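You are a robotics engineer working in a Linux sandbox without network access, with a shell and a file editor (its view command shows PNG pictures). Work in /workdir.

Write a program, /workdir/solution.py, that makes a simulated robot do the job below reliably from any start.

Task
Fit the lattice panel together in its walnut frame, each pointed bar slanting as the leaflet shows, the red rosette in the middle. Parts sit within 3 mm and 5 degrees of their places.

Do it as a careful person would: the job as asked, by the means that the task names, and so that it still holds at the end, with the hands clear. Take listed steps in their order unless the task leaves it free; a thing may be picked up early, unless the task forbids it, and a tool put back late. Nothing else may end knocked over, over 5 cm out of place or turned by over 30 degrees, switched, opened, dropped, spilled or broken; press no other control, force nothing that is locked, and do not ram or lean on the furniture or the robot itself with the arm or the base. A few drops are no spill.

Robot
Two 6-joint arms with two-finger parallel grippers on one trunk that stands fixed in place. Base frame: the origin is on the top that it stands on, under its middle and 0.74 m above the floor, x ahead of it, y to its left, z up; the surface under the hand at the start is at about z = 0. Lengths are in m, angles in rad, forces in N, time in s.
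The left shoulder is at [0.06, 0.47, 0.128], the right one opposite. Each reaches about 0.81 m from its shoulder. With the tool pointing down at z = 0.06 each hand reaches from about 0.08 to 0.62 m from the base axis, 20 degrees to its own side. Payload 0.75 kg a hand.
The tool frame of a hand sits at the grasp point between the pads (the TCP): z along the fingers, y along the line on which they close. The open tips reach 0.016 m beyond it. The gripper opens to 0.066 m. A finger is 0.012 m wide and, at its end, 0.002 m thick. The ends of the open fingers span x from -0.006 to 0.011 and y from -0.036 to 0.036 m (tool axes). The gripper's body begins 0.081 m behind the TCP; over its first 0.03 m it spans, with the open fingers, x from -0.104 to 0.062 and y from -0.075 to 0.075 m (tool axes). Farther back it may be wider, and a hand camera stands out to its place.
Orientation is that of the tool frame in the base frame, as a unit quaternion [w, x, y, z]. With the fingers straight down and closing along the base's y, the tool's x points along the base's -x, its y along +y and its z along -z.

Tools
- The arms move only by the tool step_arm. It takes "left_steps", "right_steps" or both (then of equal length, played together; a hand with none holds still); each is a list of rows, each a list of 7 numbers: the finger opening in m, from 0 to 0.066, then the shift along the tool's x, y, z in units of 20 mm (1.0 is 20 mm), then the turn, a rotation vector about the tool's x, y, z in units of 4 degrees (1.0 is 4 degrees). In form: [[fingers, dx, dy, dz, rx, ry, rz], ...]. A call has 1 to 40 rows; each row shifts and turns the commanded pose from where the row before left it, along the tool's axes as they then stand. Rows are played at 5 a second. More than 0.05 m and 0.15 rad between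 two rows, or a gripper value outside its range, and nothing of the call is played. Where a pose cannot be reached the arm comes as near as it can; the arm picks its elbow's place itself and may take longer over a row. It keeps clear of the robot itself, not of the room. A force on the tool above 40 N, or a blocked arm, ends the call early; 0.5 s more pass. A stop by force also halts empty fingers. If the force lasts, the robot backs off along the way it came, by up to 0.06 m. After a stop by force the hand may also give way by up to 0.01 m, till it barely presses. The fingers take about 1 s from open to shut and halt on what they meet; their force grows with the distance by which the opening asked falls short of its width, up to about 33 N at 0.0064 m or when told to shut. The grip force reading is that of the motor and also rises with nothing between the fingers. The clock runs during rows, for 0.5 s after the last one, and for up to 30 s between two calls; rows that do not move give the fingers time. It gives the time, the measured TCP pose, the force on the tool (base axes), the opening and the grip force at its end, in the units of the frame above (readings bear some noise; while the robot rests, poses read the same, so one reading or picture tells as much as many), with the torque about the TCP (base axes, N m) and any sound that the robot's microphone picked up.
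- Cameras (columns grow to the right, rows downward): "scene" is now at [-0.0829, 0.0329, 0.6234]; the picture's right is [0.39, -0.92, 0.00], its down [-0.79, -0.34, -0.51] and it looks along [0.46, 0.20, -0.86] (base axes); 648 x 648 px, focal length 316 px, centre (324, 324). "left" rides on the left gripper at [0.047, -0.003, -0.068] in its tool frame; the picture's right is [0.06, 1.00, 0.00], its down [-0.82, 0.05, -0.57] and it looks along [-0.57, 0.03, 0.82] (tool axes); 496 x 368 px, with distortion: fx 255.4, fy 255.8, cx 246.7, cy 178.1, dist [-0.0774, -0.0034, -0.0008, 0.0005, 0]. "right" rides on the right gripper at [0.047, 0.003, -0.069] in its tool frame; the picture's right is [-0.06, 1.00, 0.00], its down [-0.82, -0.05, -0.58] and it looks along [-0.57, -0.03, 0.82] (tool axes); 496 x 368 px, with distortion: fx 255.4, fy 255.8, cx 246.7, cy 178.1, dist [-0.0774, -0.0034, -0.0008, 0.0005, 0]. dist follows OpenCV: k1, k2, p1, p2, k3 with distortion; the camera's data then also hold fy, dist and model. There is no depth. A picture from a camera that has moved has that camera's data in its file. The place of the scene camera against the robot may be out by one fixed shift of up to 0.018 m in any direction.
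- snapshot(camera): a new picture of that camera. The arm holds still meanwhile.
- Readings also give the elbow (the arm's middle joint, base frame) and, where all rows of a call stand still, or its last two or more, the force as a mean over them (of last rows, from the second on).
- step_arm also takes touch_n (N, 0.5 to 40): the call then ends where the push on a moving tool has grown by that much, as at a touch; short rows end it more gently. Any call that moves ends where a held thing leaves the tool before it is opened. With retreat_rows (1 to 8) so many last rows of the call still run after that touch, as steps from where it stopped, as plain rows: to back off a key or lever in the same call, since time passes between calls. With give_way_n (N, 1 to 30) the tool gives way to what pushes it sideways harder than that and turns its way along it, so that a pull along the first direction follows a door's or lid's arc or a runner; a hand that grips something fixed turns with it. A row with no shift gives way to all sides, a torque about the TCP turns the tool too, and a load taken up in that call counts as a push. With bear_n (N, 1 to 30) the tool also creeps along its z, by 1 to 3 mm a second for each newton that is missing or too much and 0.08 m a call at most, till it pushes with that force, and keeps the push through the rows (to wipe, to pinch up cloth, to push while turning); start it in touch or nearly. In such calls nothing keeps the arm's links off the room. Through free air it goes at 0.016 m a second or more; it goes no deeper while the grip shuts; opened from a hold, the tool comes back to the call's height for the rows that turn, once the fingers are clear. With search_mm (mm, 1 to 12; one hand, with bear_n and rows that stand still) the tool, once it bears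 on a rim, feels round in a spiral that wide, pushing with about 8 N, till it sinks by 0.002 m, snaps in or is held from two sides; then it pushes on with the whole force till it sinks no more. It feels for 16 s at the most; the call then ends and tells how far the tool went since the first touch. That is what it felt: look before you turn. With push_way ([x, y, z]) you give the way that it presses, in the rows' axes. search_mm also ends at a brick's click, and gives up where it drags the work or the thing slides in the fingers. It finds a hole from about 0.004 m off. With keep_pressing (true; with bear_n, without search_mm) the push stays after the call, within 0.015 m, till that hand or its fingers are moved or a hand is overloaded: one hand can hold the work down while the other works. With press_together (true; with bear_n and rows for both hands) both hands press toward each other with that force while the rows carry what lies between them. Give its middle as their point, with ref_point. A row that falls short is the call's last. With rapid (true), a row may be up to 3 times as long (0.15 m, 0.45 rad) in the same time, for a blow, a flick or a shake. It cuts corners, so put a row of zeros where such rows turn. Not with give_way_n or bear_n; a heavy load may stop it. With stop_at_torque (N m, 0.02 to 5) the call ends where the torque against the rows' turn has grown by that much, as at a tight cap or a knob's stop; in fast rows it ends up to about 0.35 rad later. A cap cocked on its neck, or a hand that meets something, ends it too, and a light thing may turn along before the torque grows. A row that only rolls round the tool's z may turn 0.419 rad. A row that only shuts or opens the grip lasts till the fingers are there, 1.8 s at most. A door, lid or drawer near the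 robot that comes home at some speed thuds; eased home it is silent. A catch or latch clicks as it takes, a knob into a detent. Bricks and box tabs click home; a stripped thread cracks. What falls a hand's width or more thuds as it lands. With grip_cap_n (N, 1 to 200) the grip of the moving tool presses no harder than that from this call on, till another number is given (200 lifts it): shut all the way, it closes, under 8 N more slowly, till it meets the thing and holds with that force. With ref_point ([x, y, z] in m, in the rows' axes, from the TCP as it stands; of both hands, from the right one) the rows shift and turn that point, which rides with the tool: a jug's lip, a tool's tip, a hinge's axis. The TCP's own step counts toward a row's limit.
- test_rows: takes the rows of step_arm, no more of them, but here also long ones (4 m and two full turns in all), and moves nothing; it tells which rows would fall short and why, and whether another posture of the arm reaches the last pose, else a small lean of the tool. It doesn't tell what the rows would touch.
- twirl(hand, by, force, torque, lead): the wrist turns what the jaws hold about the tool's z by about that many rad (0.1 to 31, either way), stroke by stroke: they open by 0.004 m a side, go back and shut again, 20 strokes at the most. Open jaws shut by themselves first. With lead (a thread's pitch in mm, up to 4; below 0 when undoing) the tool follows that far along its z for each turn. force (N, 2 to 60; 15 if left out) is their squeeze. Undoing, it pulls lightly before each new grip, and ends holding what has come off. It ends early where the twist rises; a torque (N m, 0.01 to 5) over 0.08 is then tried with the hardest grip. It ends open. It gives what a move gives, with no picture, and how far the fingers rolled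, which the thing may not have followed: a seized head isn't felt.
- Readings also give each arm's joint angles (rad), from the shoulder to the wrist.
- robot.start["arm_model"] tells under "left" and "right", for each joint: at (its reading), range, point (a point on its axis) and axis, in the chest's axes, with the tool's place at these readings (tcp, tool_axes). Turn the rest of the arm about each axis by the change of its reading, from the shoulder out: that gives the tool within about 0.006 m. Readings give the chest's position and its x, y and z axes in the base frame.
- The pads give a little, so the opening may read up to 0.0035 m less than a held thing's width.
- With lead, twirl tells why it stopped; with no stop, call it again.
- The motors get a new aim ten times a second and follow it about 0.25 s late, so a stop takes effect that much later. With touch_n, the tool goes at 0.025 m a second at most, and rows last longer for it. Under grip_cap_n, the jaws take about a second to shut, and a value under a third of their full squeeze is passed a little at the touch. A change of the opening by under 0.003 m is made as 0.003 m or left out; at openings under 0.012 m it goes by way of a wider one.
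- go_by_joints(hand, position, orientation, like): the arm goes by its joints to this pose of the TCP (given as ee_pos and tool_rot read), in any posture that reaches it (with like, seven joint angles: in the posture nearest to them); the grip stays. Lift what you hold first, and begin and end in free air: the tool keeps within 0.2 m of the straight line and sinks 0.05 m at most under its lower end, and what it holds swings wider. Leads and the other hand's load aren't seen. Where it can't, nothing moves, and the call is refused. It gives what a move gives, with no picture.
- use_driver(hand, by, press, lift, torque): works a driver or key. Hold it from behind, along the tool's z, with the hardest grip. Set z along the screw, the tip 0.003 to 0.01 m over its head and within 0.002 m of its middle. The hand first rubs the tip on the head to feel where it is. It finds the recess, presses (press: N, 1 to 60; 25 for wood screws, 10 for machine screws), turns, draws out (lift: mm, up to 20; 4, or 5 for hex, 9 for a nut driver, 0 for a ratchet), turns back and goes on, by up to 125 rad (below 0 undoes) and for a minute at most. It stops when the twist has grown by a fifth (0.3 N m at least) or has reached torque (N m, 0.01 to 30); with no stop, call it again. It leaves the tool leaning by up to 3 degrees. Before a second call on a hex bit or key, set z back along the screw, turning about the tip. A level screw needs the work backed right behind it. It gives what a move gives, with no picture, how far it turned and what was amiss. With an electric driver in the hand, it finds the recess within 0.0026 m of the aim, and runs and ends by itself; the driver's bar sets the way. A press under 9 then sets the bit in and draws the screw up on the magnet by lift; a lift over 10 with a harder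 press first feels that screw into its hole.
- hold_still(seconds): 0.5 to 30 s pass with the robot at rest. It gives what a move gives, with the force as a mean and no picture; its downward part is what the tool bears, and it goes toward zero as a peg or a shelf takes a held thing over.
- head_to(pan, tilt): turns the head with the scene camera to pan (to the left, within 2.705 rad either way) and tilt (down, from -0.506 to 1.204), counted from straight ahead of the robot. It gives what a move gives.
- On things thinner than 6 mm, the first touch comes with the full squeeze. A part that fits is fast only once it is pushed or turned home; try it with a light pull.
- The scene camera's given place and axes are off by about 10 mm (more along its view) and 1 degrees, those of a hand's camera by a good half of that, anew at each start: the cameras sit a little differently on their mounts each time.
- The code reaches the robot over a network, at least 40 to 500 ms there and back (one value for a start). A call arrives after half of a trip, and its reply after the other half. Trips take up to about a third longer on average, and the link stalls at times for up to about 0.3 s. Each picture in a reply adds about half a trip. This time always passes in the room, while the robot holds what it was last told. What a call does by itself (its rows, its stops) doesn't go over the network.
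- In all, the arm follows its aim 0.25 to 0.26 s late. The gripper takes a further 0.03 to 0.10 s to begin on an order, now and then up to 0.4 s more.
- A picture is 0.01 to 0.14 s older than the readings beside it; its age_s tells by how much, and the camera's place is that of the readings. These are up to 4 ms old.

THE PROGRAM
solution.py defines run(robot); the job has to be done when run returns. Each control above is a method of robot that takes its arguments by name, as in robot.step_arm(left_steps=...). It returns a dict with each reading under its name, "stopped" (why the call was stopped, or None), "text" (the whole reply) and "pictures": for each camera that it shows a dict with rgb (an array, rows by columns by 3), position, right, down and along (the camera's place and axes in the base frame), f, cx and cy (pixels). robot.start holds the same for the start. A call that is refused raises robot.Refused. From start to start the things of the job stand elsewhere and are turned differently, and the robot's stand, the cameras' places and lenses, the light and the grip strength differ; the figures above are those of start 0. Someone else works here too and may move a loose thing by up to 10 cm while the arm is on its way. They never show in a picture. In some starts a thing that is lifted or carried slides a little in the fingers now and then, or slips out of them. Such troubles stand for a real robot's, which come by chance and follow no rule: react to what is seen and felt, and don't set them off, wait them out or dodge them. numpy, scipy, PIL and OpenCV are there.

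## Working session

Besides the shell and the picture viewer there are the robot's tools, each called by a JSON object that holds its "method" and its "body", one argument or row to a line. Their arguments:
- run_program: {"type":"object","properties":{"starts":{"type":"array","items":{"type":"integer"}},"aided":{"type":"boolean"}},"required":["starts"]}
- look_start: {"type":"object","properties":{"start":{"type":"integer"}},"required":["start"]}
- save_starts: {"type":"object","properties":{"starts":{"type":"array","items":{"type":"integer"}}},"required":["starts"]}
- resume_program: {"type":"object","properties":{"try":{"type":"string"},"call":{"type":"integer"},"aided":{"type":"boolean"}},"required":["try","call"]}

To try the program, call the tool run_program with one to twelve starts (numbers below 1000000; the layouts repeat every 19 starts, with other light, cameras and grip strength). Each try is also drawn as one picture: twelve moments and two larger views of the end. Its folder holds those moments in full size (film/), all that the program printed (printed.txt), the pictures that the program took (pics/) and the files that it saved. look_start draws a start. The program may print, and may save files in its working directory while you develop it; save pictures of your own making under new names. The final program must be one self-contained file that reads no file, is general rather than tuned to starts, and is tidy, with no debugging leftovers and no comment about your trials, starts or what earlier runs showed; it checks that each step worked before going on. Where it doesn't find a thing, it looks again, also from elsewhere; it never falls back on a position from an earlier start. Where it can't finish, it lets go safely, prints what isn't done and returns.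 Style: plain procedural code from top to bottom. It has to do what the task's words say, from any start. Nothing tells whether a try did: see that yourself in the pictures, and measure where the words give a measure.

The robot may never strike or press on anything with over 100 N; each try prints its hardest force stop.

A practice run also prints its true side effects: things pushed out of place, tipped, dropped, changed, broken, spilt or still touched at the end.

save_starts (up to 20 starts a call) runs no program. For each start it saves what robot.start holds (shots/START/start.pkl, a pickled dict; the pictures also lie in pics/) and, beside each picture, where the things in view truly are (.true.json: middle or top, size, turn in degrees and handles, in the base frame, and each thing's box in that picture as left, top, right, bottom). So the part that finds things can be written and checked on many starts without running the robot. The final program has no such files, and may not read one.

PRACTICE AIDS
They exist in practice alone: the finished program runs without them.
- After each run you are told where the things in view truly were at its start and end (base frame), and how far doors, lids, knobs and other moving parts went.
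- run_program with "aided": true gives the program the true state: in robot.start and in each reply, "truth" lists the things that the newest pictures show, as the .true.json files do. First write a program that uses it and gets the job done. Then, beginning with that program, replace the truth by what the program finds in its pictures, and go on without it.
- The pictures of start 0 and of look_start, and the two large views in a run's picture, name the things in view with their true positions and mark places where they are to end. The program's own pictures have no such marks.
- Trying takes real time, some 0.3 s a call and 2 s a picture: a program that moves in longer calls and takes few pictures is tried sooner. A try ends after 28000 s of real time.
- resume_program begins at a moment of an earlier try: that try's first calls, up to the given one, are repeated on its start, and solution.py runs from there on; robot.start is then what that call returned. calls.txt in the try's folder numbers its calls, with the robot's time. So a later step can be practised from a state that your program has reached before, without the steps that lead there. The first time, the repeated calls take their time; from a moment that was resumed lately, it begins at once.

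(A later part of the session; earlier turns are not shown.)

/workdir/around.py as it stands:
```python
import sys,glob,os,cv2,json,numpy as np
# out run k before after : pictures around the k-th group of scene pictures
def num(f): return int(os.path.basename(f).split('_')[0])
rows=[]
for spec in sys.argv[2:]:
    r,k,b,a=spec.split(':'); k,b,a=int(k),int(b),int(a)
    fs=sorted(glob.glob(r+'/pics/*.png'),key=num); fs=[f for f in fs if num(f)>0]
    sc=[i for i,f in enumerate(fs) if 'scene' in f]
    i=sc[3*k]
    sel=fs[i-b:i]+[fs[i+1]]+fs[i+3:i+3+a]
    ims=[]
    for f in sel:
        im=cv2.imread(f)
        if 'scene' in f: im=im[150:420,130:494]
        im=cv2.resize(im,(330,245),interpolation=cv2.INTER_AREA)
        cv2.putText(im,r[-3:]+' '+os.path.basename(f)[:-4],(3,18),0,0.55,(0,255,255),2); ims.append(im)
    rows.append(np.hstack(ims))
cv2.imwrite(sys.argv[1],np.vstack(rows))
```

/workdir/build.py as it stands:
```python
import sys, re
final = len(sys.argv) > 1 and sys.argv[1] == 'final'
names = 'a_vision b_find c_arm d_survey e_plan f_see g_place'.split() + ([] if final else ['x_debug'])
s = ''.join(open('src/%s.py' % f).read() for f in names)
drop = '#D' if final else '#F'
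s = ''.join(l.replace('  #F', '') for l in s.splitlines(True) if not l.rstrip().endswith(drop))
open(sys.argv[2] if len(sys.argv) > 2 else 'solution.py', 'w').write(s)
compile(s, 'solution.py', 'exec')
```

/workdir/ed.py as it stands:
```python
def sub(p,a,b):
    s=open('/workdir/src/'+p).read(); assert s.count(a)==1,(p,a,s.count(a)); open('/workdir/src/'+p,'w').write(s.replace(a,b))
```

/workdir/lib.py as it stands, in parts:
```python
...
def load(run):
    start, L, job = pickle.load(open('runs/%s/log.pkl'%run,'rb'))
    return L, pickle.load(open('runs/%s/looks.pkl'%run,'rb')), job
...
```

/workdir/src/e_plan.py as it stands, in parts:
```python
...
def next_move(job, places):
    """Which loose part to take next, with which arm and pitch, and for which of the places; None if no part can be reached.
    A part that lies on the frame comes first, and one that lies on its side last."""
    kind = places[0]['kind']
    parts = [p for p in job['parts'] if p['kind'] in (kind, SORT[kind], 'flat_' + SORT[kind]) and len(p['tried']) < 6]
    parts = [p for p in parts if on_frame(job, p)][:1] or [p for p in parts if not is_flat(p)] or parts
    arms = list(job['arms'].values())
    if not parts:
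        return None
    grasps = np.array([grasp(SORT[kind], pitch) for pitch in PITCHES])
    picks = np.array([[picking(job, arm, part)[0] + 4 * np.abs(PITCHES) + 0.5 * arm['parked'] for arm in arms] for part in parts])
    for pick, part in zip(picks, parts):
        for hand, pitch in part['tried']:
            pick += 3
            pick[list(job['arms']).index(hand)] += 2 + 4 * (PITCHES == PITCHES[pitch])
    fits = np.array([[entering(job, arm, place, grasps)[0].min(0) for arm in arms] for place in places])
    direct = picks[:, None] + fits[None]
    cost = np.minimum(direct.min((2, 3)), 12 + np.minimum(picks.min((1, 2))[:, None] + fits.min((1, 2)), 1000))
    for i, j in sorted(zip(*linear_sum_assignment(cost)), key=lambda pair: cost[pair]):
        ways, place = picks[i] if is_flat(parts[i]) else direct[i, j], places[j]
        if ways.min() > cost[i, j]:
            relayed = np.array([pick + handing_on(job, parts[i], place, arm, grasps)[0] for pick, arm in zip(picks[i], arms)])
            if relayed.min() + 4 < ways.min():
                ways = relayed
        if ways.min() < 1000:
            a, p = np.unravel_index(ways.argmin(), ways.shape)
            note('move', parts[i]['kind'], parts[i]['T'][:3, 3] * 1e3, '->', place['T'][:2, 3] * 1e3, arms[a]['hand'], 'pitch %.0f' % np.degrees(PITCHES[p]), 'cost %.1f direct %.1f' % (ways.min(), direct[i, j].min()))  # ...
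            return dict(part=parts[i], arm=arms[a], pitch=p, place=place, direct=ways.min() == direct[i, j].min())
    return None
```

View /workdir/v/end029.png

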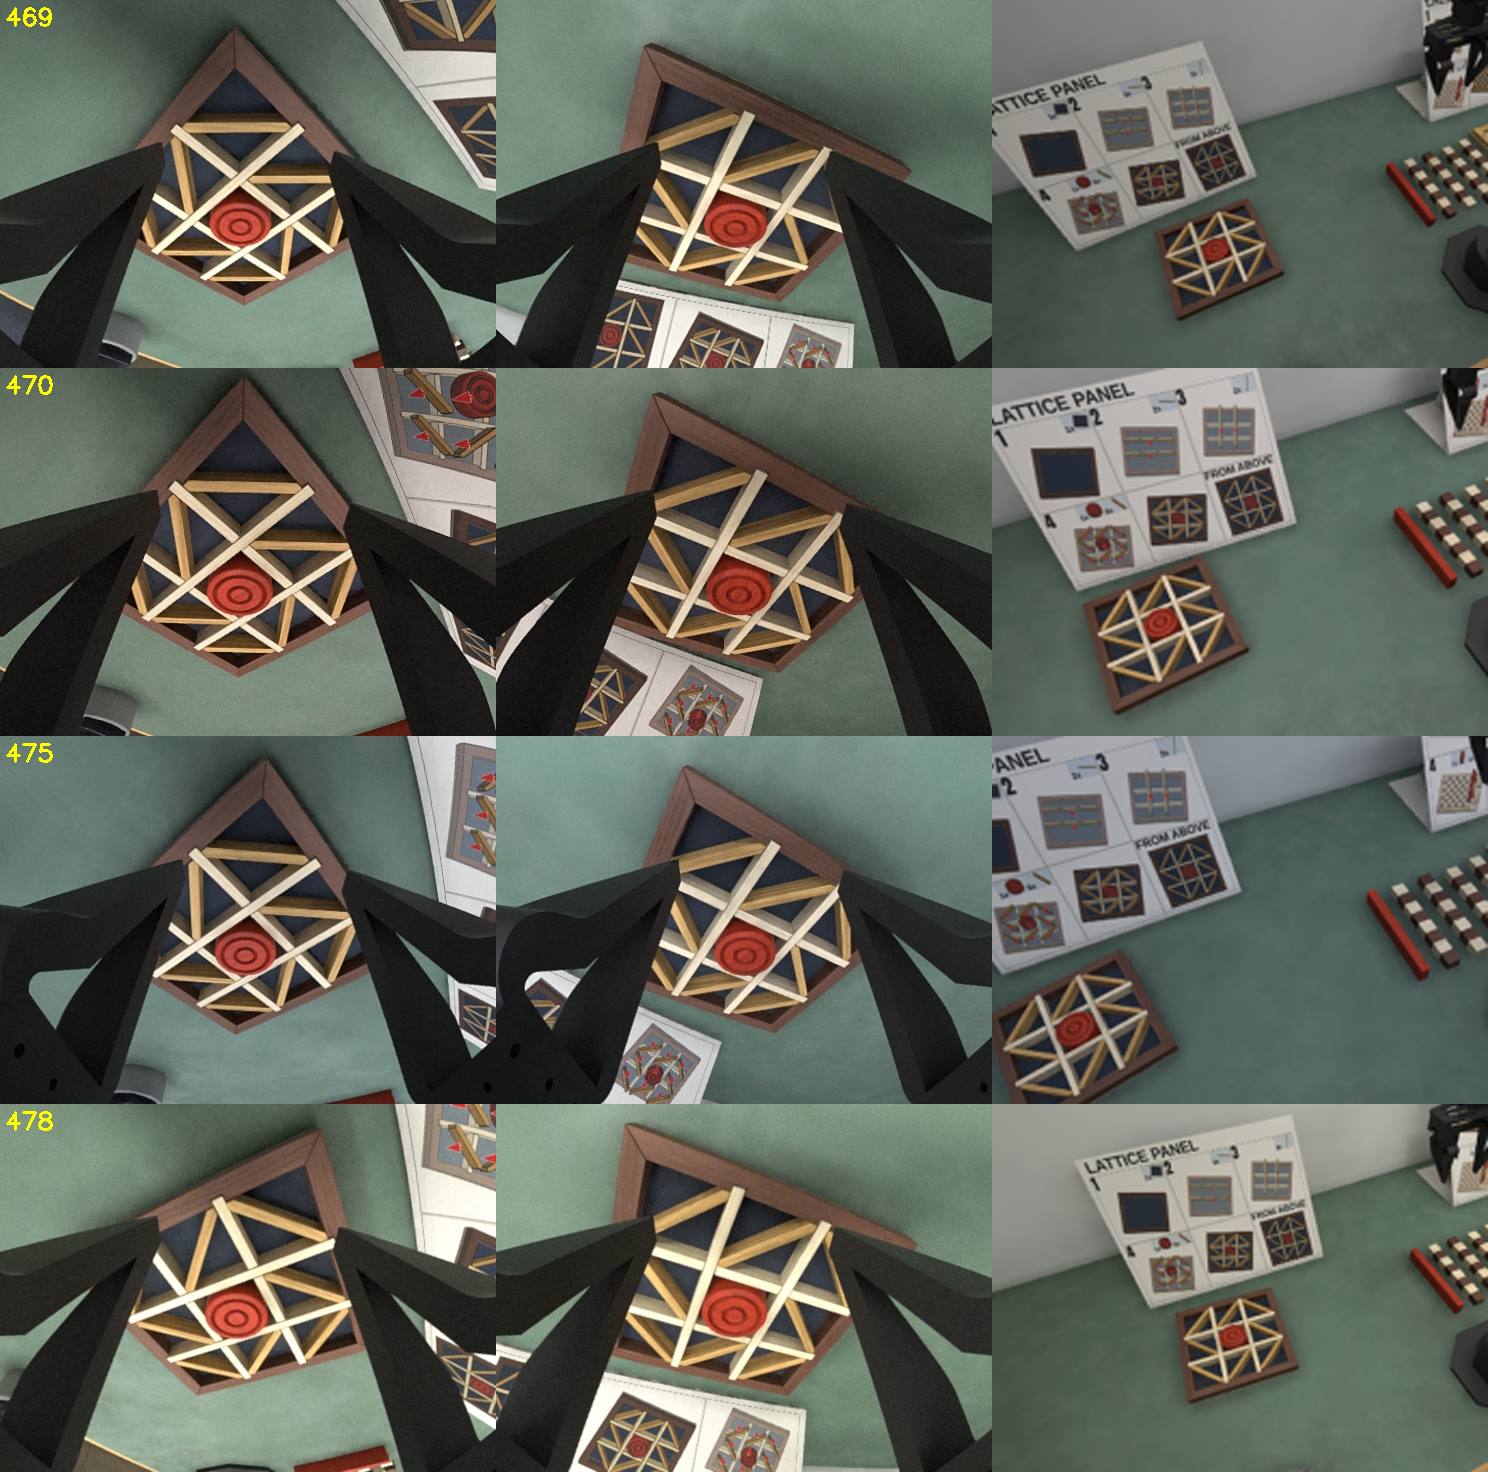

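```bash
cd /workdir; python3 around.py v/ar029.png runs/029_start471:2:4:0 runs/029_start471:3:4:0 runs/029_start473:2:4:0 runs/029_start478:2:4:0
```

```text
(no output)
```

View /workdir/v/ar029.png

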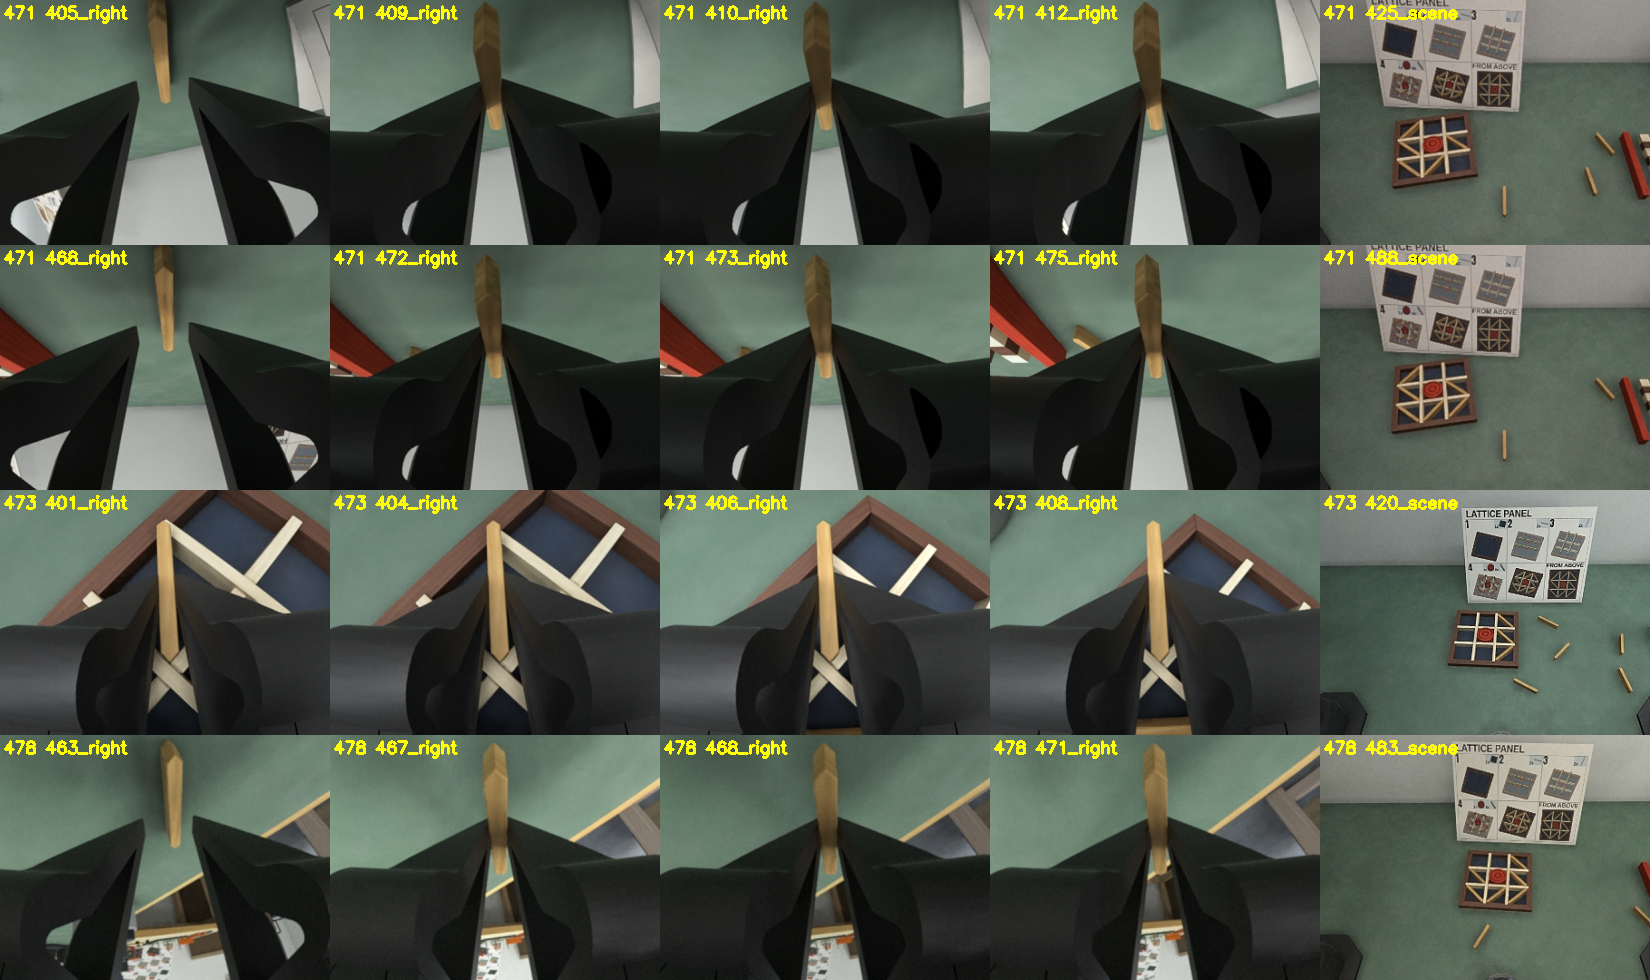

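```bash
cd /workdir; sed -n '402,428p' runs/029_start471/calls.txt | tr '\n' ';'; echo; echo; sed -n '465,490p' runs/029_start471/calls.txt | tr '\n' ';'; echo; echo; sed -n '460,486p' runs/029_start478/calls.txt | tr '\n' ';'; echo; echo; sed -n '436,462p' runs/028_start457/calls.txt | tr '\n' ';'; echo; echo;  sed -n '232,248p' runs/028_start462/calls.txt | tr '\n' ';'; echo; ls runs/029_start471/pics | grep png | sed -n '150,175p' | tr '\n' ' '; grep -n "def set_down" -A24 dev.py
```

```text
402 716.5 s snapshot;403 718.5 s step_arm;404 718.7 s snapshot;405 721.6 s step_arm;406 721.8 s snapshot;407 723.8 s step_arm;408 724.0 s snapshot;409 732.5 s step_arm;410 732.7 s snapshot;411 735.2 s step_arm;412 735.5 s snapshot;413 737.2 s step_arm;414 737.4 s snapshot;415 739.1 s step_arm;416 740.7 s step_arm;417 741.8 s step_arm;418 742.0 s snapshot;419 746.7 s step_arm;420 749.8 s step_arm;421 750.1 s snapshot;422 751.6 s step_arm;423 751.9 s snapshot;424 753.9 s step_arm;425 755.5 s step_arm;426 757.0 s step_arm;427 757.2 s snapshot;428 757.7 s snapshot;

465 845.5 s step_arm;466 845.9 s snapshot;467 847.8 s step_arm;468 848.0 s snapshot;469 856.0 s step_arm;470 856.2 s snapshot;471 858.8 s step_arm;472 859.0 s snapshot;473 860.7 s step_arm;474 860.9 s snapshot;475 862.9 s step_arm;476 864.3 s step_arm;477 865.4 s step_arm;478 865.6 s snapshot;479 873.0 s step_arm;480 876.0 s step_arm;481 876.2 s snapshot;482 877.7 s step_arm;483 877.9 s snapshot;484 880.0 s step_arm;485 880.9 s step_arm;486 882.3 s step_arm;487 884.0 s step_arm;488 884.2 s snapshot;489 884.7 s snapshot;490 887.1 s step_arm;

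460 770.4 s snapshot;461 772.1 s step_arm;462 772.4 s snapshot;463 774.0 s step_arm;464 774.2 s snapshot;465 775.6 s step_arm;466 775.8 s snapshot;467 777.1 s step_arm;468 777.3 s snapshot;469 780.0 s step_arm;470 780.2 s snapshot;471 782.1 s step_arm;472 782.4 s snapshot;473 790.2 s step_arm;474 790.5 s snapshot;475 799.0 s step_arm;476 799.1 s snapshot;477 800.6 s step_arm;478 800.8 s snapshot;479 802.7 s step_arm;480 802.9 s snapshot;481 805.4 s step_arm;482 806.7 s step_arm;483 807.9 s step_arm;484 808.1 s snapshot;485 815.4 s step_arm;486 818.1 s step_arm;

436 722.4 s snapshot;437 724.3 s step_arm;438 724.5 s snapshot;439 726.0 s step_arm;440 726.2 s snapshot;441 728.9 s step_arm;442 729.1 s snapshot;443 730.8 s step_arm;444 731.0 s snapshot;445 739.0 s step_arm;446 739.1 s snapshot;447 741.7 s step_arm;448 741.8 s snapshot;449 743.3 s step_arm;450 743.5 s snapshot;451 745.9 s step_arm;452 747.3 s step_arm;453 748.4 s step_arm;454 748.5 s snapshot;455 755.3 s step_arm;456 758.5 s step_arm;457 758.7 s snapshot;458 760.1 s step_arm;459 760.2 s snapshot;460 762.2 s step_arm;461 763.4 s step_arm;462 764.8 s step_arm;

232 452.0 s snapshot;233 453.7 s step_arm;234 453.9 s snapshot;235 455.6 s step_arm;236 455.9 s snapshot;237 458.5 s step_arm;238 458.7 s snapshot;239 462.3 s step_arm;240 462.6 s snapshot;241 471.8 s step_arm;242 474.4 s step_arm;243 474.6 s snapshot;244 477.0 s step_arm;245 477.3 s snapshot;246 479.0 s step_arm;247 479.3 s snapshot;248 481.0 s step_arm;
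385_left.png 387_left.png 389_left.png 391_left.png 393_left.png 395_left.png 399_left.png 403_right.png 405_right.png 409_right.png 410_right.png 412_right.png 423_scene.png 425_scene.png 427_scene.png 429_left.png 431_left.png 433_left.png 436_left.png 438_left.png 442_left.png 444_left.png 446_left.png 448_left.png 450_left.png 452_left.png 1605:def set_down(job, arm, place):
1606-    """Stands the held part on the free table, within reach for its way to the place. False if it ended anywhere else."""
1607-    note('SET DOWN')  #D
1608-    see_held(arm, look(job, arm), STEADY)
1609-    for hold in (inv(arm['held']), grasp(SORT[arm['kind']], 0)):
1610-        cost, spots = handing_on(job, arm, place, arm, hold[None])
1611-        T = spots[0] @ hold if np.isfinite(cost[0]) else None
1612-        if T is not None and holding(arm) and travel(job, arm, raised(T, 0.035)) and holding(arm):
1613-            glide(job, arm, [raised(T, 0.006)], pace=0.008)
1614-            glide(job, arm, [raised(T, -0.003)], pace=0.002)
1615-            if holding(arm):
1616-                add_part(job, arm['kind'], spots[0])
1617-                let_go(job, arm)
1618-                return True
1619-    if holding(arm):
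1620-        P = apply(tool(arm), arm['load'])
1621-        glide(job, arm, [raised(tool(arm), (panel_height(job, P) - P[:, 2]).max() - 0.003)], pace=0.004)
1622-        let_go(job, arm)
1623-    return False
1624-
1625-
1626-def meeting(job, giver, taker, sides, hold):
1627-    """Where to hold a part that was picked up from its side so that the other hand can take it upright, from one of these sides:
1628-    its pose, and the turn from that to upright. None if the hands can't meet."""
1629-    best = np.inf, None
```

```bash
cd /workdir; python3 - <<'E'
for r in ('029_start471','029_start478','028_start457','028_start462','029_start473'):
    L=[l.split() for l in open(f'runs/{r}/calls.txt')]
    idx=[i for i,l in enumerate(L) if l[3]=='head_to'][6::3]
    for i in idx:
        print(r,' '.join(f"{L[k][0]}:{L[k][3][:4]}+{float(L[k][1])-float(L[k-1][1]):.1f}" for k in range(i-20,i+1)));print()
E
```

```text
029_start471 359:step+5.6 360:step+4.2 361:snap+0.2 362:step+1.6 363:snap+0.2 364:step+2.1 365:step+1.3 366:step+1.6 367:snap+0.2 368:snap+0.5 369:step+2.3 370:snap+0.3 371:step+8.3 372:step+1.5 373:step+1.5 374:step+1.4 375:step+1.5 376:step+1.2 377:step+0.9 378:step+6.6 379:head+2.0

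029_start471 419:step+4.7 420:step+3.1 421:snap+0.3 422:step+1.5 423:snap+0.3 424:step+2.0 425:step+1.6 426:step+1.5 427:snap+0.2 428:snap+0.5 429:step+2.4 430:snap+0.3 431:step+7.4 432:step+1.6 433:step+1.7 434:step+1.4 435:step+1.6 436:step+1.7 437:step+0.9 438:step+6.5 439:head+1.9

029_start478 415:snap+0.3 416:step+4.6 417:snap+0.2 418:step+1.5 419:snap+0.2 420:step+2.0 421:step+1.4 422:step+1.6 423:snap+0.2 424:snap+0.5 425:step+2.4 426:snap+0.2 427:step+3.4 428:step+1.6 429:step+2.0 430:step+1.3 431:step+1.3 432:step+1.2 433:step+0.9 434:step+5.7 435:head+1.8

028_start457 393:snap+0.2 394:step+3.4 395:snap+0.2 396:step+1.4 397:snap+0.1 398:step+2.0 399:step+1.2 400:step+1.5 401:snap+0.1 402:snap+0.4 403:step+2.2 404:snap+0.1 405:step+7.3 406:step+1.4 407:step+1.9 408:step+1.3 409:step+1.4 410:step+1.0 411:step+0.9 412:step+6.5 413:head+1.7

028_start462 165:snap+0.2 166:step+1.8 167:snap+0.3 168:step+1.5 169:snap+0.3 170:step+1.8 171:step+1.3 172:step+1.8 173:snap+0.2 174:step+5.6 175:snap+0.3 176:step+4.6 177:snap+0.3 178:step+4.5 179:snap+0.3 180:step+5.0 181:snap+0.3 182:step+1.8 183:snap+0.3 184:step+3.6 185:head+1.9

028_start462 189:head+1.9 190:snap+0.2 191:step+13.5 192:snap+0.3 193:step+4.8 194:snap+0.3 195:step+4.6 196:snap+0.3 197:step+6.5 198:snap+0.3 199:step+1.5 200:snap+0.3 201:step+2.0 202:step+1.7 203:step+1.6 204:snap+0.3 205:step+1.4 206:snap+0.4 207:step+2.3 208:step+2.4 209:head+1.9

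029_start473 356:step+1.6 357:snap+0.1 358:step+7.6 359:snap+0.1 360:step+2.0 361:snap+0.1 362:step+2.1 363:snap+0.1 364:step+1.8 365:snap+0.1 366:step+3.0 367:snap+0.1 368:step+4.9 369:step+1.4 370:step+2.8 371:step+2.4 372:step+1.3 373:step+1.5 374:step+0.8 375:step+4.1 376:head+1.7
```

```bash
cd /workdir; python3 - <<'E'
import glob,os,json,cv2,numpy as np
fs=sorted(glob.glob('/workdir/runs/029_start473/pics/*.png'),key=lambda f:int(os.path.basename(f).split('_')[0]))
i=[k for k,f in enumerate(fs) if 'scene' in f][7]
ims=[]
for f in fs[i-54:i]:
    j=json.load(open(f[:-3]+'json'))
    im=cv2.imread(f)[0:280,100:400]
    im=cv2.resize(im,(180,168),interpolation=cv2.INTER_AREA); cv2.putText(im,os.path.basename(f)[:-4]+' %.0f'%(1e3*j['position'][2]),(3,14),0,0.45,(0,255,255),1); ims.append(im)
cv2.imwrite('/workdir/v/c473.png',np.vstack([np.hstack(ims[k:k+9]) for k in range(0,54,9)]))
E
```

```text
(no output)
```

View /workdir/v/c473.png

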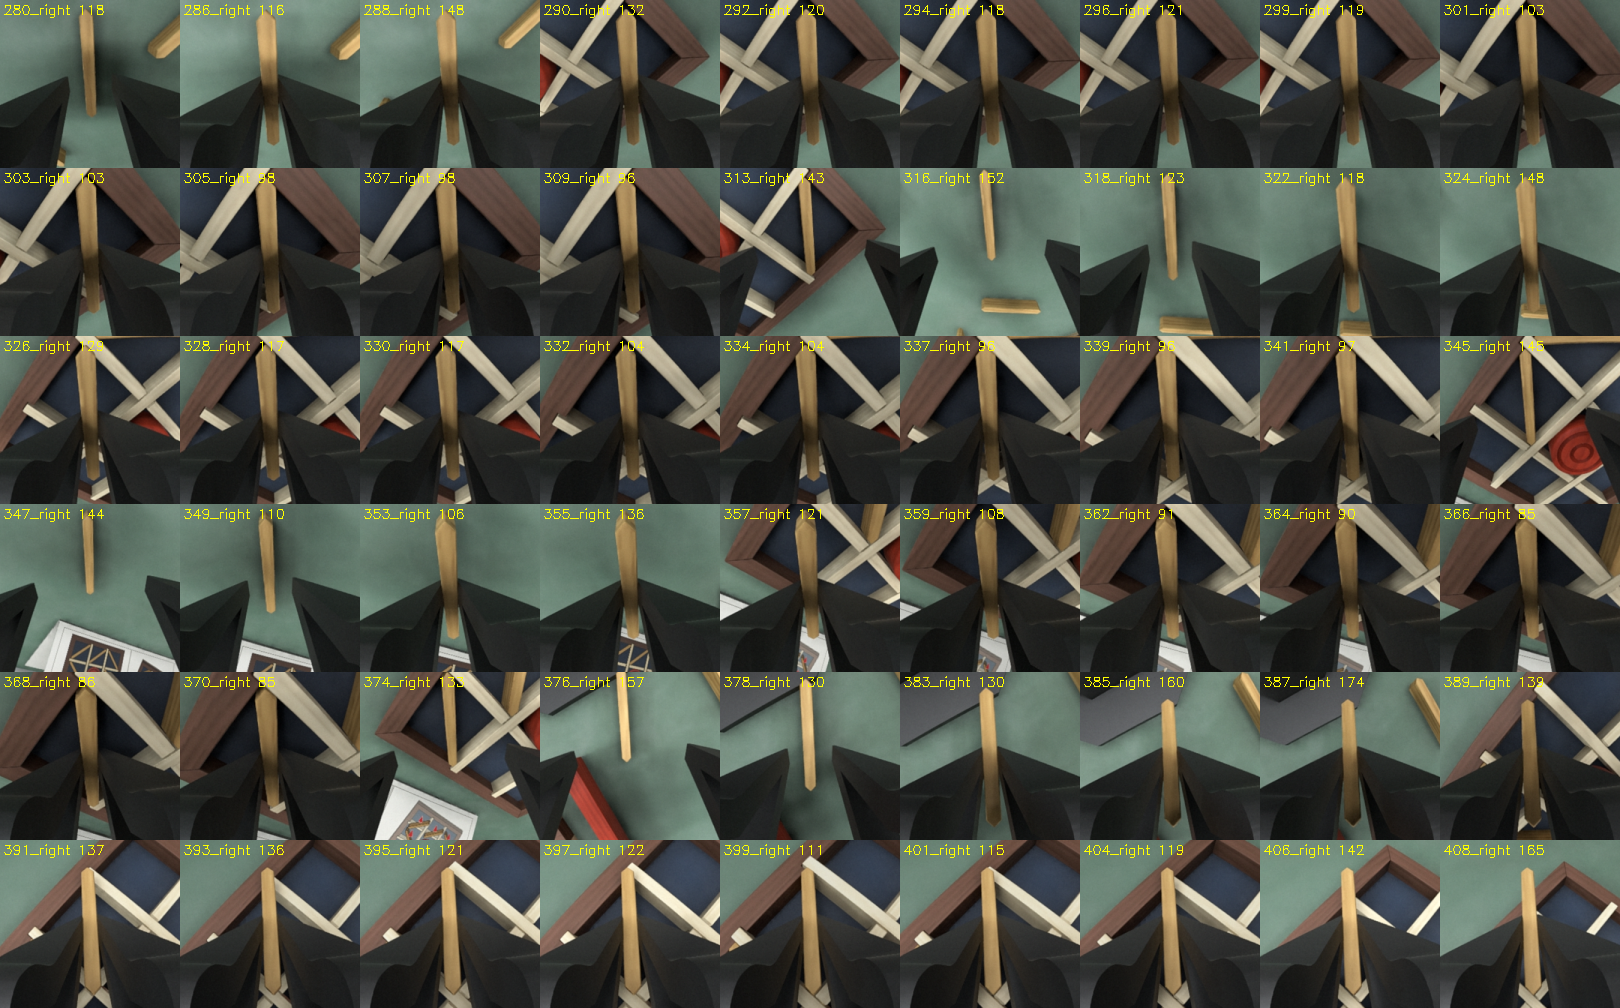

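```bash
cd /workdir; cp solution.py old/final_029.py; python3 - <<'E'
from ed import sub
sub('e_plan.py', """    A part that lies on the frame comes first, and one that lies on its side last.\"\"\"""",
 """    A part that lies on the frame comes first and one that lies on its side last; a troublesome place gets the handiest part.\"\"\"""")
sub('e_plan.py', """    for i, j in sorted(zip(*linear_sum_assignment(cost)), key=lambda pair: cost[pair]):""",
"""    pairs = linear_sum_assignment(cost * [1 + 2 * place['jams'] for place in places])
    for i, j in sorted(zip(*pairs), key=lambda pair: cost[pair]):""")
E
grep -n "def next_move" -A36 src/e_plan.py | cut -c1-150; grep -n "def bring(" -A20 src/g_place.py; grep -n "def insert" -A16 src/g_place.py; python3 build.py && python3 -m py_compile solution.py
```

```text
108:def next_move(job, places):
109-    """Which loose part to take next, with which arm and pitch, and for which of the places; None if no part can be reached.
110-    A part that lies on the frame comes first and one that lies on its side last; a troublesome place gets the handiest part."""
111-    kind = places[0]['kind']
112-    parts = [p for p in job['parts'] if p['kind'] in (kind, SORT[kind], 'flat_' + SORT[kind]) and len(p['tried']) < 6]
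113-    parts = [p for p in parts if on_frame(job, p)][:1] or [p for p in parts if not is_flat(p)] or parts
114-    arms = list(job['arms'].values())
115-    if not parts:
116-        return None
117-    grasps = np.array([grasp(SORT[kind], pitch) for pitch in PITCHES])
118-    picks = np.array([[picking(job, arm, part)[0] + 4 * np.abs(PITCHES) + 0.5 * arm['parked'] for arm in arms] for part in parts])
119-    for pick, part in zip(picks, parts):
120-        for hand, pitch in part['tried']:
121-            pick += 3
122-            pick[list(job['arms']).index(hand)] += 2 + 4 * (PITCHES == PITCHES[pitch])
123-    fits = np.array([[entering(job, arm, place, grasps)[0].min(0) for arm in arms] for place in places])
124-    direct = picks[:, None] + fits[None]
125-    cost = np.minimum(direct.min((2, 3)), 12 + np.minimum(picks.min((1, 2))[:, None] + fits.min((1, 2)), 1000))
126-    pairs = linear_sum_assignment(cost * [1 + 2 * place['jams'] for place in places])
127-    for i, j in sorted(zip(*pairs), key=lambda pair: cost[pair]):
128-        ways, place = picks[i] if is_flat(parts[i]) else direct[i, j], places[j]
129-        if ways.min() > cost[i, j]:
130-            relayed = np.array([pick + handing_on(job, parts[i], place, arm, grasps)[0] for pick, arm in zip(picks[i], arms)])
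131-            if relayed.min() + 4 < ways.min():
132-                ways = relayed
133-        if ways.min() < 1000:
134-            a, p = np.unravel_index(ways.argmin(), ways.shape)
135-            note('move', parts[i]['kind'], parts[i]['T'][:3, 3] * 1e3, '->', place['T'][:2, 3] * 1e3, arms[a]['hand'], 'pitch %.0f' % np.degrees(P
136-            return dict(part=parts[i], arm=arms[a], pitch=p, place=place, direct=ways.min() == direct[i, j].min())
137-    return None
364:def bring(job, move):
365-    """Takes a part one step on: into its place, or to where it can be gripped better. False if it went astray or wouldn't go in."""
366-    arm, place, jammed = move['arm'], move['place'], False
367-    if not fetch(job, move):
368-        return True
369-    sabotage(job, arm, place)  #D
370-    if holding(arm) and is_flat(arm):
371-        arm = hand_over(job, arm, place['kind'])
372-    elif holding(arm) and move['direct']:
373-        insert(job, arm, place)
374-        jammed = holding(arm)
375-    place['jams'] += jammed
376-    safe = place['done'] or (holding(arm) and set_down(job, arm, place))
377-    arm['load'] = NOTHING
378-    return safe and not jammed
379-
380-
381-def assemble(job):
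382-    """Fills the places in the leaflet's order, with a look at the whole panel after each kind of part."""
383-    effort = 0
384-    for _ in range(70):
324:def insert(job, arm, place):
325-    """Fits the held part into its place, lets go of it and checks that it sits there. If it won't go in, the hand keeps it."""
326-    sort = SORT[arm['kind']]
327-    job['seen'], blind, failures = job['frame'], 0, np.zeros(4)
328-    for attempt in range(6):
329-        cost, seats = entering(job, arm, place, inv(arm['held'])[None])
330-        way = (cost[:, 0] + 2.5 * failures[:len(seats)]).argmin()
331-        seat = seats[way]
332-        above = pose_for(job, arm, seat, BACK[sort], 0, -0.022, HOLDS[sort][3], 0)
333-        far = np.linalg.norm(gap(tool(arm), above) * [1, 1, 0, 0.06, 0.06, 0.06]) > 0.02
334-        if not np.isfinite(cost.min()) or not holding(arm) or (far and not travel(job, arm, above)):
335-            return
336-        if watch(job, arm, seat) is None:
337-            blind += 1
338-            if blind > 2 or not holding(arm):
339-                return
340-            survey(job)
```

{"method": "run_program", "body": {
  "starts": [471,457,478,473],
  "aided": true
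}}

```text
start 471: the program ran to its end; ended at 883 s after 507 calls; force stops 0; side effects: none; picture: runs/030_start471/film.png
truly, at the start (base frame, m): walnut lattice frame middle [0.359, 0.156, 0.011], turned -81.0 degrees; notched maple strip middle [0.107, 0.151, 0.009], turned -121.0 degrees; notched maple strip middle [0.36, 0.356, 0.009], turned 9.0 degrees; notched maple strip middle [0.35, 0.307, 0.009], turned 4.0 degrees; notched maple strip middle [0.366, 0.434, 0.009], turned 1.0 degrees; pointed oak bar middle [0.372, -0.027, 0.009], turned 171.0 degrees; pointed oak bar middle [0.372, -0.306, 0.009], turned 25.0 degrees; pointed oak bar middle [0.483, -0.143, 0.009], turned 141.0 degrees; pointed oak bar middle [0.271, -0.17, 0.009], turned -127.0 degrees; pointed oak bar middle [0.102, 0.006, 0.009], turned 146.0 degrees; pointed oak bar middle [0.086, -0.133, 0.009], turned 163.0 degrees; pointed oak bar middle [0.198, 0.053, 0.009], turned -110.0 degrees; pointed oak bar middle [0.256, -0.245, 0.009], turned 7.0 degrees; red rosette middle [0.217, 0.463, 0.013], turned -85.0 degrees; red caul middle [0.305, -0.365, 0.015], turned -90.0 degrees; leaflet middle [0.607, 0.13, 0.133], turned -93.0 degrees
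truly, at the end (base frame, m): walnut lattice frame middle [0.356, 0.16, 0.011], turned -82.0 degrees; notched maple strip middle [0.325, 0.156, 0.015], turned -82.0 degrees; notched maple strip middle [0.352, 0.191, 0.015], turned -172.0 degrees; notched maple strip middle [0.388, 0.164, 0.015], turned -82.0 degrees; notched maple strip middle [0.361, 0.128, 0.015], turned 8.0 degrees; pointed oak bar middle [0.347, 0.223, 0.015], turned 53.0 degrees; pointed oak bar middle [0.411, 0.232, 0.015], turned 142.0 degrees; pointed oak bar middle [0.429, 0.105, 0.015], turned -127.0 degrees; pointed oak bar middle [0.285, 0.214, 0.015], turned 52.0 degrees; pointed oak bar middle [0.293, 0.151, 0.015], turned 143.0 degrees; pointed oak bar middle [0.365, 0.097, 0.015], turned 53.0 degrees; pointed oak bar middle [0.301, 0.088, 0.015], turned 143.0 degrees; pointed oak bar middle [0.42, 0.168, 0.015], turned 143.0 degrees; red rosette middle [0.356, 0.16, 0.019], turned 148.0 degrees; checkered strip middle [0.306, -0.48, 0.009], turned 90.0 degrees; checkered strip middle [0.305, -0.422, 0.009], turned -90.0 degrees
The panel is complete.
{' trail': 13, ' ease': 1, 'SET DOWN': 2} cpu 108

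start 457: the program ran to its end; ended at 782 s after 492 calls; force stops 0; side effects: none; picture: runs/030_start457/film.png
truly, at the start (base frame, m): walnut lattice frame middle [0.305, 0.176, 0.011], turned -86.0 degrees; notched maple strip middle [0.346, 0.312, 0.009], turned 0.0 degrees; notched maple strip middle [0.271, 0.4, 0.009], turned -13.0 degrees; notched maple strip middle [0.401, 0.349, 0.009], turned -3.0 degrees; notched maple strip middle [0.391, 0.469, 0.009], turned -2.0 degrees; pointed oak bar middle [0.513, 0.012, 0.009], turned -19.0 degrees; pointed oak bar middle [0.372, -0.025, 0.009], turned 142.0 degrees; pointed oak bar middle [0.216, -0.263, 0.009], turned 4.0 degrees; pointed oak bar middle [0.434, -0.177, 0.009], turned -173.0 degrees; pointed oak bar middle [0.376, -0.255, 0.009], turned 157.0 degrees; pointed oak bar middle [0.281, -0.194, 0.009], turned 17.0 degrees; pointed oak bar middle [0.213, 0.013, 0.009], turned 10.0 degrees; pointed oak bar middle [0.312, -0.012, 0.009], turned 98.0 degrees; red rosette middle [0.411, 0.53, 0.013], turned -147.0 degrees; leaflet middle [0.62, 0.269, 0.133], turned -91.0 degrees; red caul middle [0.305, -0.315, 0.015], turned -90.0 degrees
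truly, at the end (base frame, m): walnut lattice frame middle [0.314, 0.178, 0.011], turned -87.0 degrees; notched maple strip middle [0.346, 0.18, 0.015], turned -87.0 degrees; notched maple strip middle [0.316, 0.146, 0.015], turned -177.0 degrees; notched maple strip middle [0.282, 0.177, 0.015], turned -87.0 degrees; notched maple strip middle [0.312, 0.21, 0.015], turned -177.0 degrees; pointed oak bar middle [0.247, 0.239, 0.015], turned -132.0 degrees; pointed oak bar middle [0.31, 0.243, 0.015], turned 49.0 degrees; pointed oak bar middle [0.378, 0.182, 0.015], turned -42.0 degrees; pointed oak bar middle [0.382, 0.118, 0.015], turned -132.0 degrees; pointed oak bar middle [0.254, 0.112, 0.015], turned -42.0 degrees; pointed oak bar middle [0.318, 0.115, 0.015], turned 48.0 degrees; pointed oak bar middle [0.374, 0.246, 0.015], turned -41.0 degrees; pointed oak bar middle [0.25, 0.175, 0.015], turned 138.0 degrees; red rosette middle [0.314, 0.179, 0.019], turned 59.0 degrees; checkered strip middle [0.3, -0.488, 0.009], turned -90.0 degrees; checkered strip middle [0.306, -0.43, 0.009], turned 90.0 degrees
The panel is complete.
{' trail': 13, 'SET DOWN': 1} cpu 106

start 478: the program ran to its end; ended at 857 s after 507 calls; force stops 0; side effects: none; picture: runs/030_start478/film.png
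truly, at the start (base frame, m): walnut lattice frame middle [0.347, -0.002, 0.011], turned -94.0 degrees; notched maple strip middle [0.359, 0.209, 0.009], turned 0.0 degrees; notched maple strip middle [0.355, 0.245, 0.009], turned 7.0 degrees; notched maple strip middle [0.138, 0.027, 0.009], turned -79.0 degrees; notched maple strip middle [0.35, 0.163, 0.009], turned -13.0 degrees; pointed oak bar middle [0.26, -0.198, 0.009], turned -47.0 degrees; pointed oak bar middle [0.052, -0.233, 0.009], turned -47.0 degrees; pointed oak bar middle [0.461, -0.362, 0.009], turned -174.0 degrees; pointed oak bar middle [0.354, -0.303, 0.009], turned -127.0 degrees; pointed oak bar middle [0.257, -0.294, 0.009], turned -119.0 degrees; pointed oak bar middle [0.349, -0.205, 0.009], turned 64.0 degrees; pointed oak bar middle [0.444, -0.247, 0.009], turned 123.0 degrees; pointed oak bar middle [0.21, -0.413, 0.009], turned 30.0 degrees; red rosette middle [0.341, 0.403, 0.013], turned -39.0 degrees; red caul middle [0.305, -0.465, 0.015], turned -90.0 degrees; checkered strip middle [0.305, -0.522, 0.009], turned -90.0 degrees
truly, at the end (base frame, m): walnut lattice frame middle [0.354, -0.004, 0.011], turned -95.0 degrees; notched maple strip middle [0.386, -0.007, 0.015], turned -95.0 degrees; notched maple strip middle [0.357, 0.027, 0.015], turned -5.0 degrees; notched maple strip middle [0.322, -0.001, 0.015], turned -95.0 degrees; notched maple strip middle [0.351, -0.036, 0.015], turned -6.0 degrees; pointed oak bar middle [0.412, -0.074, 0.015], turned -141.0 degrees; pointed oak bar middle [0.418, -0.01, 0.015], turned -50.0 degrees; pointed oak bar middle [0.296, 0.066, 0.015], turned -140.0 degrees; pointed oak bar middle [0.285, -0.062, 0.015], turned -51.0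 degrees; pointed oak bar middle [0.348, -0.068, 0.015], turned -141.0 degrees; pointed oak bar middle [0.291, 0.002, 0.015], turned 129.0 degrees; pointed oak bar middle [0.36, 0.06, 0.015], turned -140.0 degrees; pointed oak bar middle [0.424, 0.053, 0.015], turned 130.0 degrees; red rosette middle [0.354, -0.004, 0.019], turned -91.0 degrees; red caul middle [0.305, -0.465, 0.015], turned -90.0 degrees; checkered strip middle [0.305, -0.522, 0.009], turned -90.0 degrees
The panel is complete.
{' trail': 14, ' ease': 1, 'SET DOWN': 1} cpu 107

start 473: the program ran to its end; ended at 754 s after 498 calls; force stops 0; side effects: none; picture: runs/030_start473/film.png
truly, at the start (base frame, m): walnut lattice frame middle [0.345, 0.04, 0.011], turned 89.0 degrees; notched maple strip middle [0.337, 0.361, 0.009], turned 66.0 degrees; notched maple strip middle [0.317, 0.203, 0.009], turned 6.0 degrees; notched maple strip middle [0.168, -0.077, 0.009], turned 99.0 degrees; notched maple strip middle [0.33, 0.245, 0.009], turned 0.0 degrees; pointed oak bar middle [0.327, -0.388, 0.009], turned 166.0 degrees; pointed oak bar middle [0.299, -0.193, 0.009], turned -44.0 degrees; pointed oak bar middle [0.412, -0.318, 0.009], turned 35.0 degrees; pointed oak bar middle [0.198, -0.452, 0.009], turned -24.0 degrees; pointed oak bar middle [0.25, -0.299, 0.009], turned -125.0 degrees; pointed oak bar middle [0.417, -0.163, 0.009], turned -125.0 degrees; pointed oak bar middle [0.336, -0.264, 0.009], turned 1.0 degrees; pointed oak bar middle [0.202, -0.361, 0.009], turned -171.0 degrees; red rosette middle [0.104, 0.304, 0.013], turned 99.0 degrees; leaflet middle [0.612, -0.089, 0.133], turned -90.0 degrees; red caul middle [0.305, -0.515, 0.015], turned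 -90.0 degrees
truly, at the end (base frame, m): 
The panel is complete.
{' trail': 13, 'SET DOWN': 2} cpu 107
```

```bash
cd /workdir; python3 measure.py runs/030_*; for s in 471 457 478 473; do echo == $s $(grep -c head_to runs/030_start$s/calls.txt); grep -E "RETRY|STOP|LOST|BLOCKED|move bar|SET DOWN" runs/030_start$s/notes.txt | cut -c1-150; done
```

```text
runs/030_start457 13 13 parts, worst xy 1.4 z 0.3 turn 1  //\ \.\ \//
runs/030_start471 13 13 parts, worst xy 1.4 z 0.3 turn 1  //\ \.\ \//
runs/030_start473 13 13 parts, worst xy 0.9 z 0.7 turn 1  //\ \.\ \//
runs/030_start478 13 13 parts, worst xy 1.4 z 0.3 turn 1  //\ \.\ \//
== 471 7
 380 move bar [203.  54.   9.] -> [-64. -64.] left pitch 0 cost 0.2 direct 0.2
 421 move bar [377. -27.   9.] -> [ 0. 64.] left pitch 23 cost 2.0 direct 2.0
 467 move bar [107.   6.   9.] -> [-64.   0.] left pitch -23 cost 3.2 direct 3.2
 512 move bar [  92. -135.    9.] -> [  0. -64.] right pitch 33 cost 4.8 direct 4.8
 562 move bar [ 275. -171.    9.] -> [-64.  64.] left pitch -23 cost 9.6 direct 9.6
 618 move bar [ 488. -144.    9.] -> [ 64. -64.] right pitch 33 cost 10.1 direct 10.1
 677 move bar [ 374. -309.    9.] -> [64.  0.] right pitch 0 cost 0.7 direct inf
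 691 SET DOWN
 709 move bar [205. -25.   9.] -> [64. 64.] left pitch 0 cost 0.5 direct 0.5
 770 move bar [ 260. -246.    9.] -> [64.  0.] right pitch 0 cost 1.2 direct inf
 788 SET DOWN
 806 move bar [205. -25.   9.] -> [64.  0.] left pitch 0 cost 1.2 direct 1.2
== 457 7
 371 move bar [218.  12.   9.] -> [64. 64.] left pitch 0 cost 0.0 direct 0.0
 411 move bar [314. -12.   9.] -> [-64.   0.] left pitch 12 cost 0.9 direct 0.9
 452 move bar [377. -27.   9.] -> [ 0. 64.] left pitch 23 cost 1.6 direct 1.6
 492 move bar [ 287. -195.    9.] -> [  0. -64.] right pitch 23 cost 4.3 direct 4.3
 536 move bar [ 440. -177.    9.] -> [ 64. -64.] right pitch 33 cost 5.1 direct 5.1
 579 move bar [515.  12.   9.] -> [-64.  64.] left pitch 33 cost 5.3 direct 5.3
 629 move bar [ 383. -258.    9.] -> [-64. -64.] right pitch 33 cost 10.2 direct 10.2
 681 move bar [ 221. -267.    9.] -> [64.  0.] right pitch 0 cost 0.1 direct inf
 696 SET DOWN
 710 move bar [205.   0.   9.] -> [64.  0.] left pitch 0 cost 0.5 direct 0.5
== 478 7
 417 move bar [ 257. -198.    9.] -> [ 64. -64.] right pitch 0 cost 0.0 direct 0.0
 458 move bar [ 350. -306.    9.] -> [-64. -64.] right pitch 0 cost 0.0 direct 0.0
 503 move bar [ 347. -207.    9.] -> [-64.   0.] right pitch 0 cost 0.1 direct 0.1
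 545 move bar [ 254. -294.    9.] -> [  0. -64.] right pitch 0 cost 0.1 direct 0.1
 590 move bar [ 458. -363.    9.] -> [-64.  64.] right pitch 12 cost 1.7 direct 1.7
 638 move bar [ 443. -252.    9.] -> [ 0. 64.] right pitch 23 cost 2.1 direct 2.1
 683 move bar [  50. -231.    9.] -> [64.  0.] right pitch 23 cost 9.0 direct 9.0
 734 move bar [ 206. -414.    9.] -> [64. 64.] right pitch -12 cost 1.9 direct inf
 750 SET DOWN
 765 move bar [180.   0.   9.] -> [64. 64.] left pitch 12 cost 1.7 direct 1.7
== 473 7
 347 move bar [ 410. -318.    9.] -> [-64. -64.] right pitch 0 cost 0.5 direct 0.5
 388 move bar [ 203. -360.    9.] -> [  0. -64.] right pitch 0 cost 0.5 direct 0.5
 426 move bar [ 329. -387.    9.] -> [ 64. -64.] right pitch 12 cost 0.9 direct 0.9
 465 move bar [ 200. -453.    9.] -> [-64.   0.] right pitch -23 cost 2.2 direct 2.2
 510 move bar [ 416. -165.    9.] -> [-64.  64.] right pitch 23 cost 3.2 direct 3.2
 548 move bar [ 335. -264.    9.] -> [ 0. 64.] right pitch 33 cost 4.1 direct 4.1
 587 move bar [ 251. -297.    9.] -> [64. 64.] right pitch 0 cost 0.9 direct inf
 600 SET DOWN
 613 move bar [180. -75.   9.] -> [64.  0.] left pitch 12 cost 1.6 direct 1.6
 658 move bar [ 299. -192.    9.] -> [64. 64.] right pitch 0 cost 1.4 direct inf
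 675 SET DOWN
 689 move bar [180. -75.   9.] -> [64. 64.] left pitch 12 cost 1.6 direct 1.6
```

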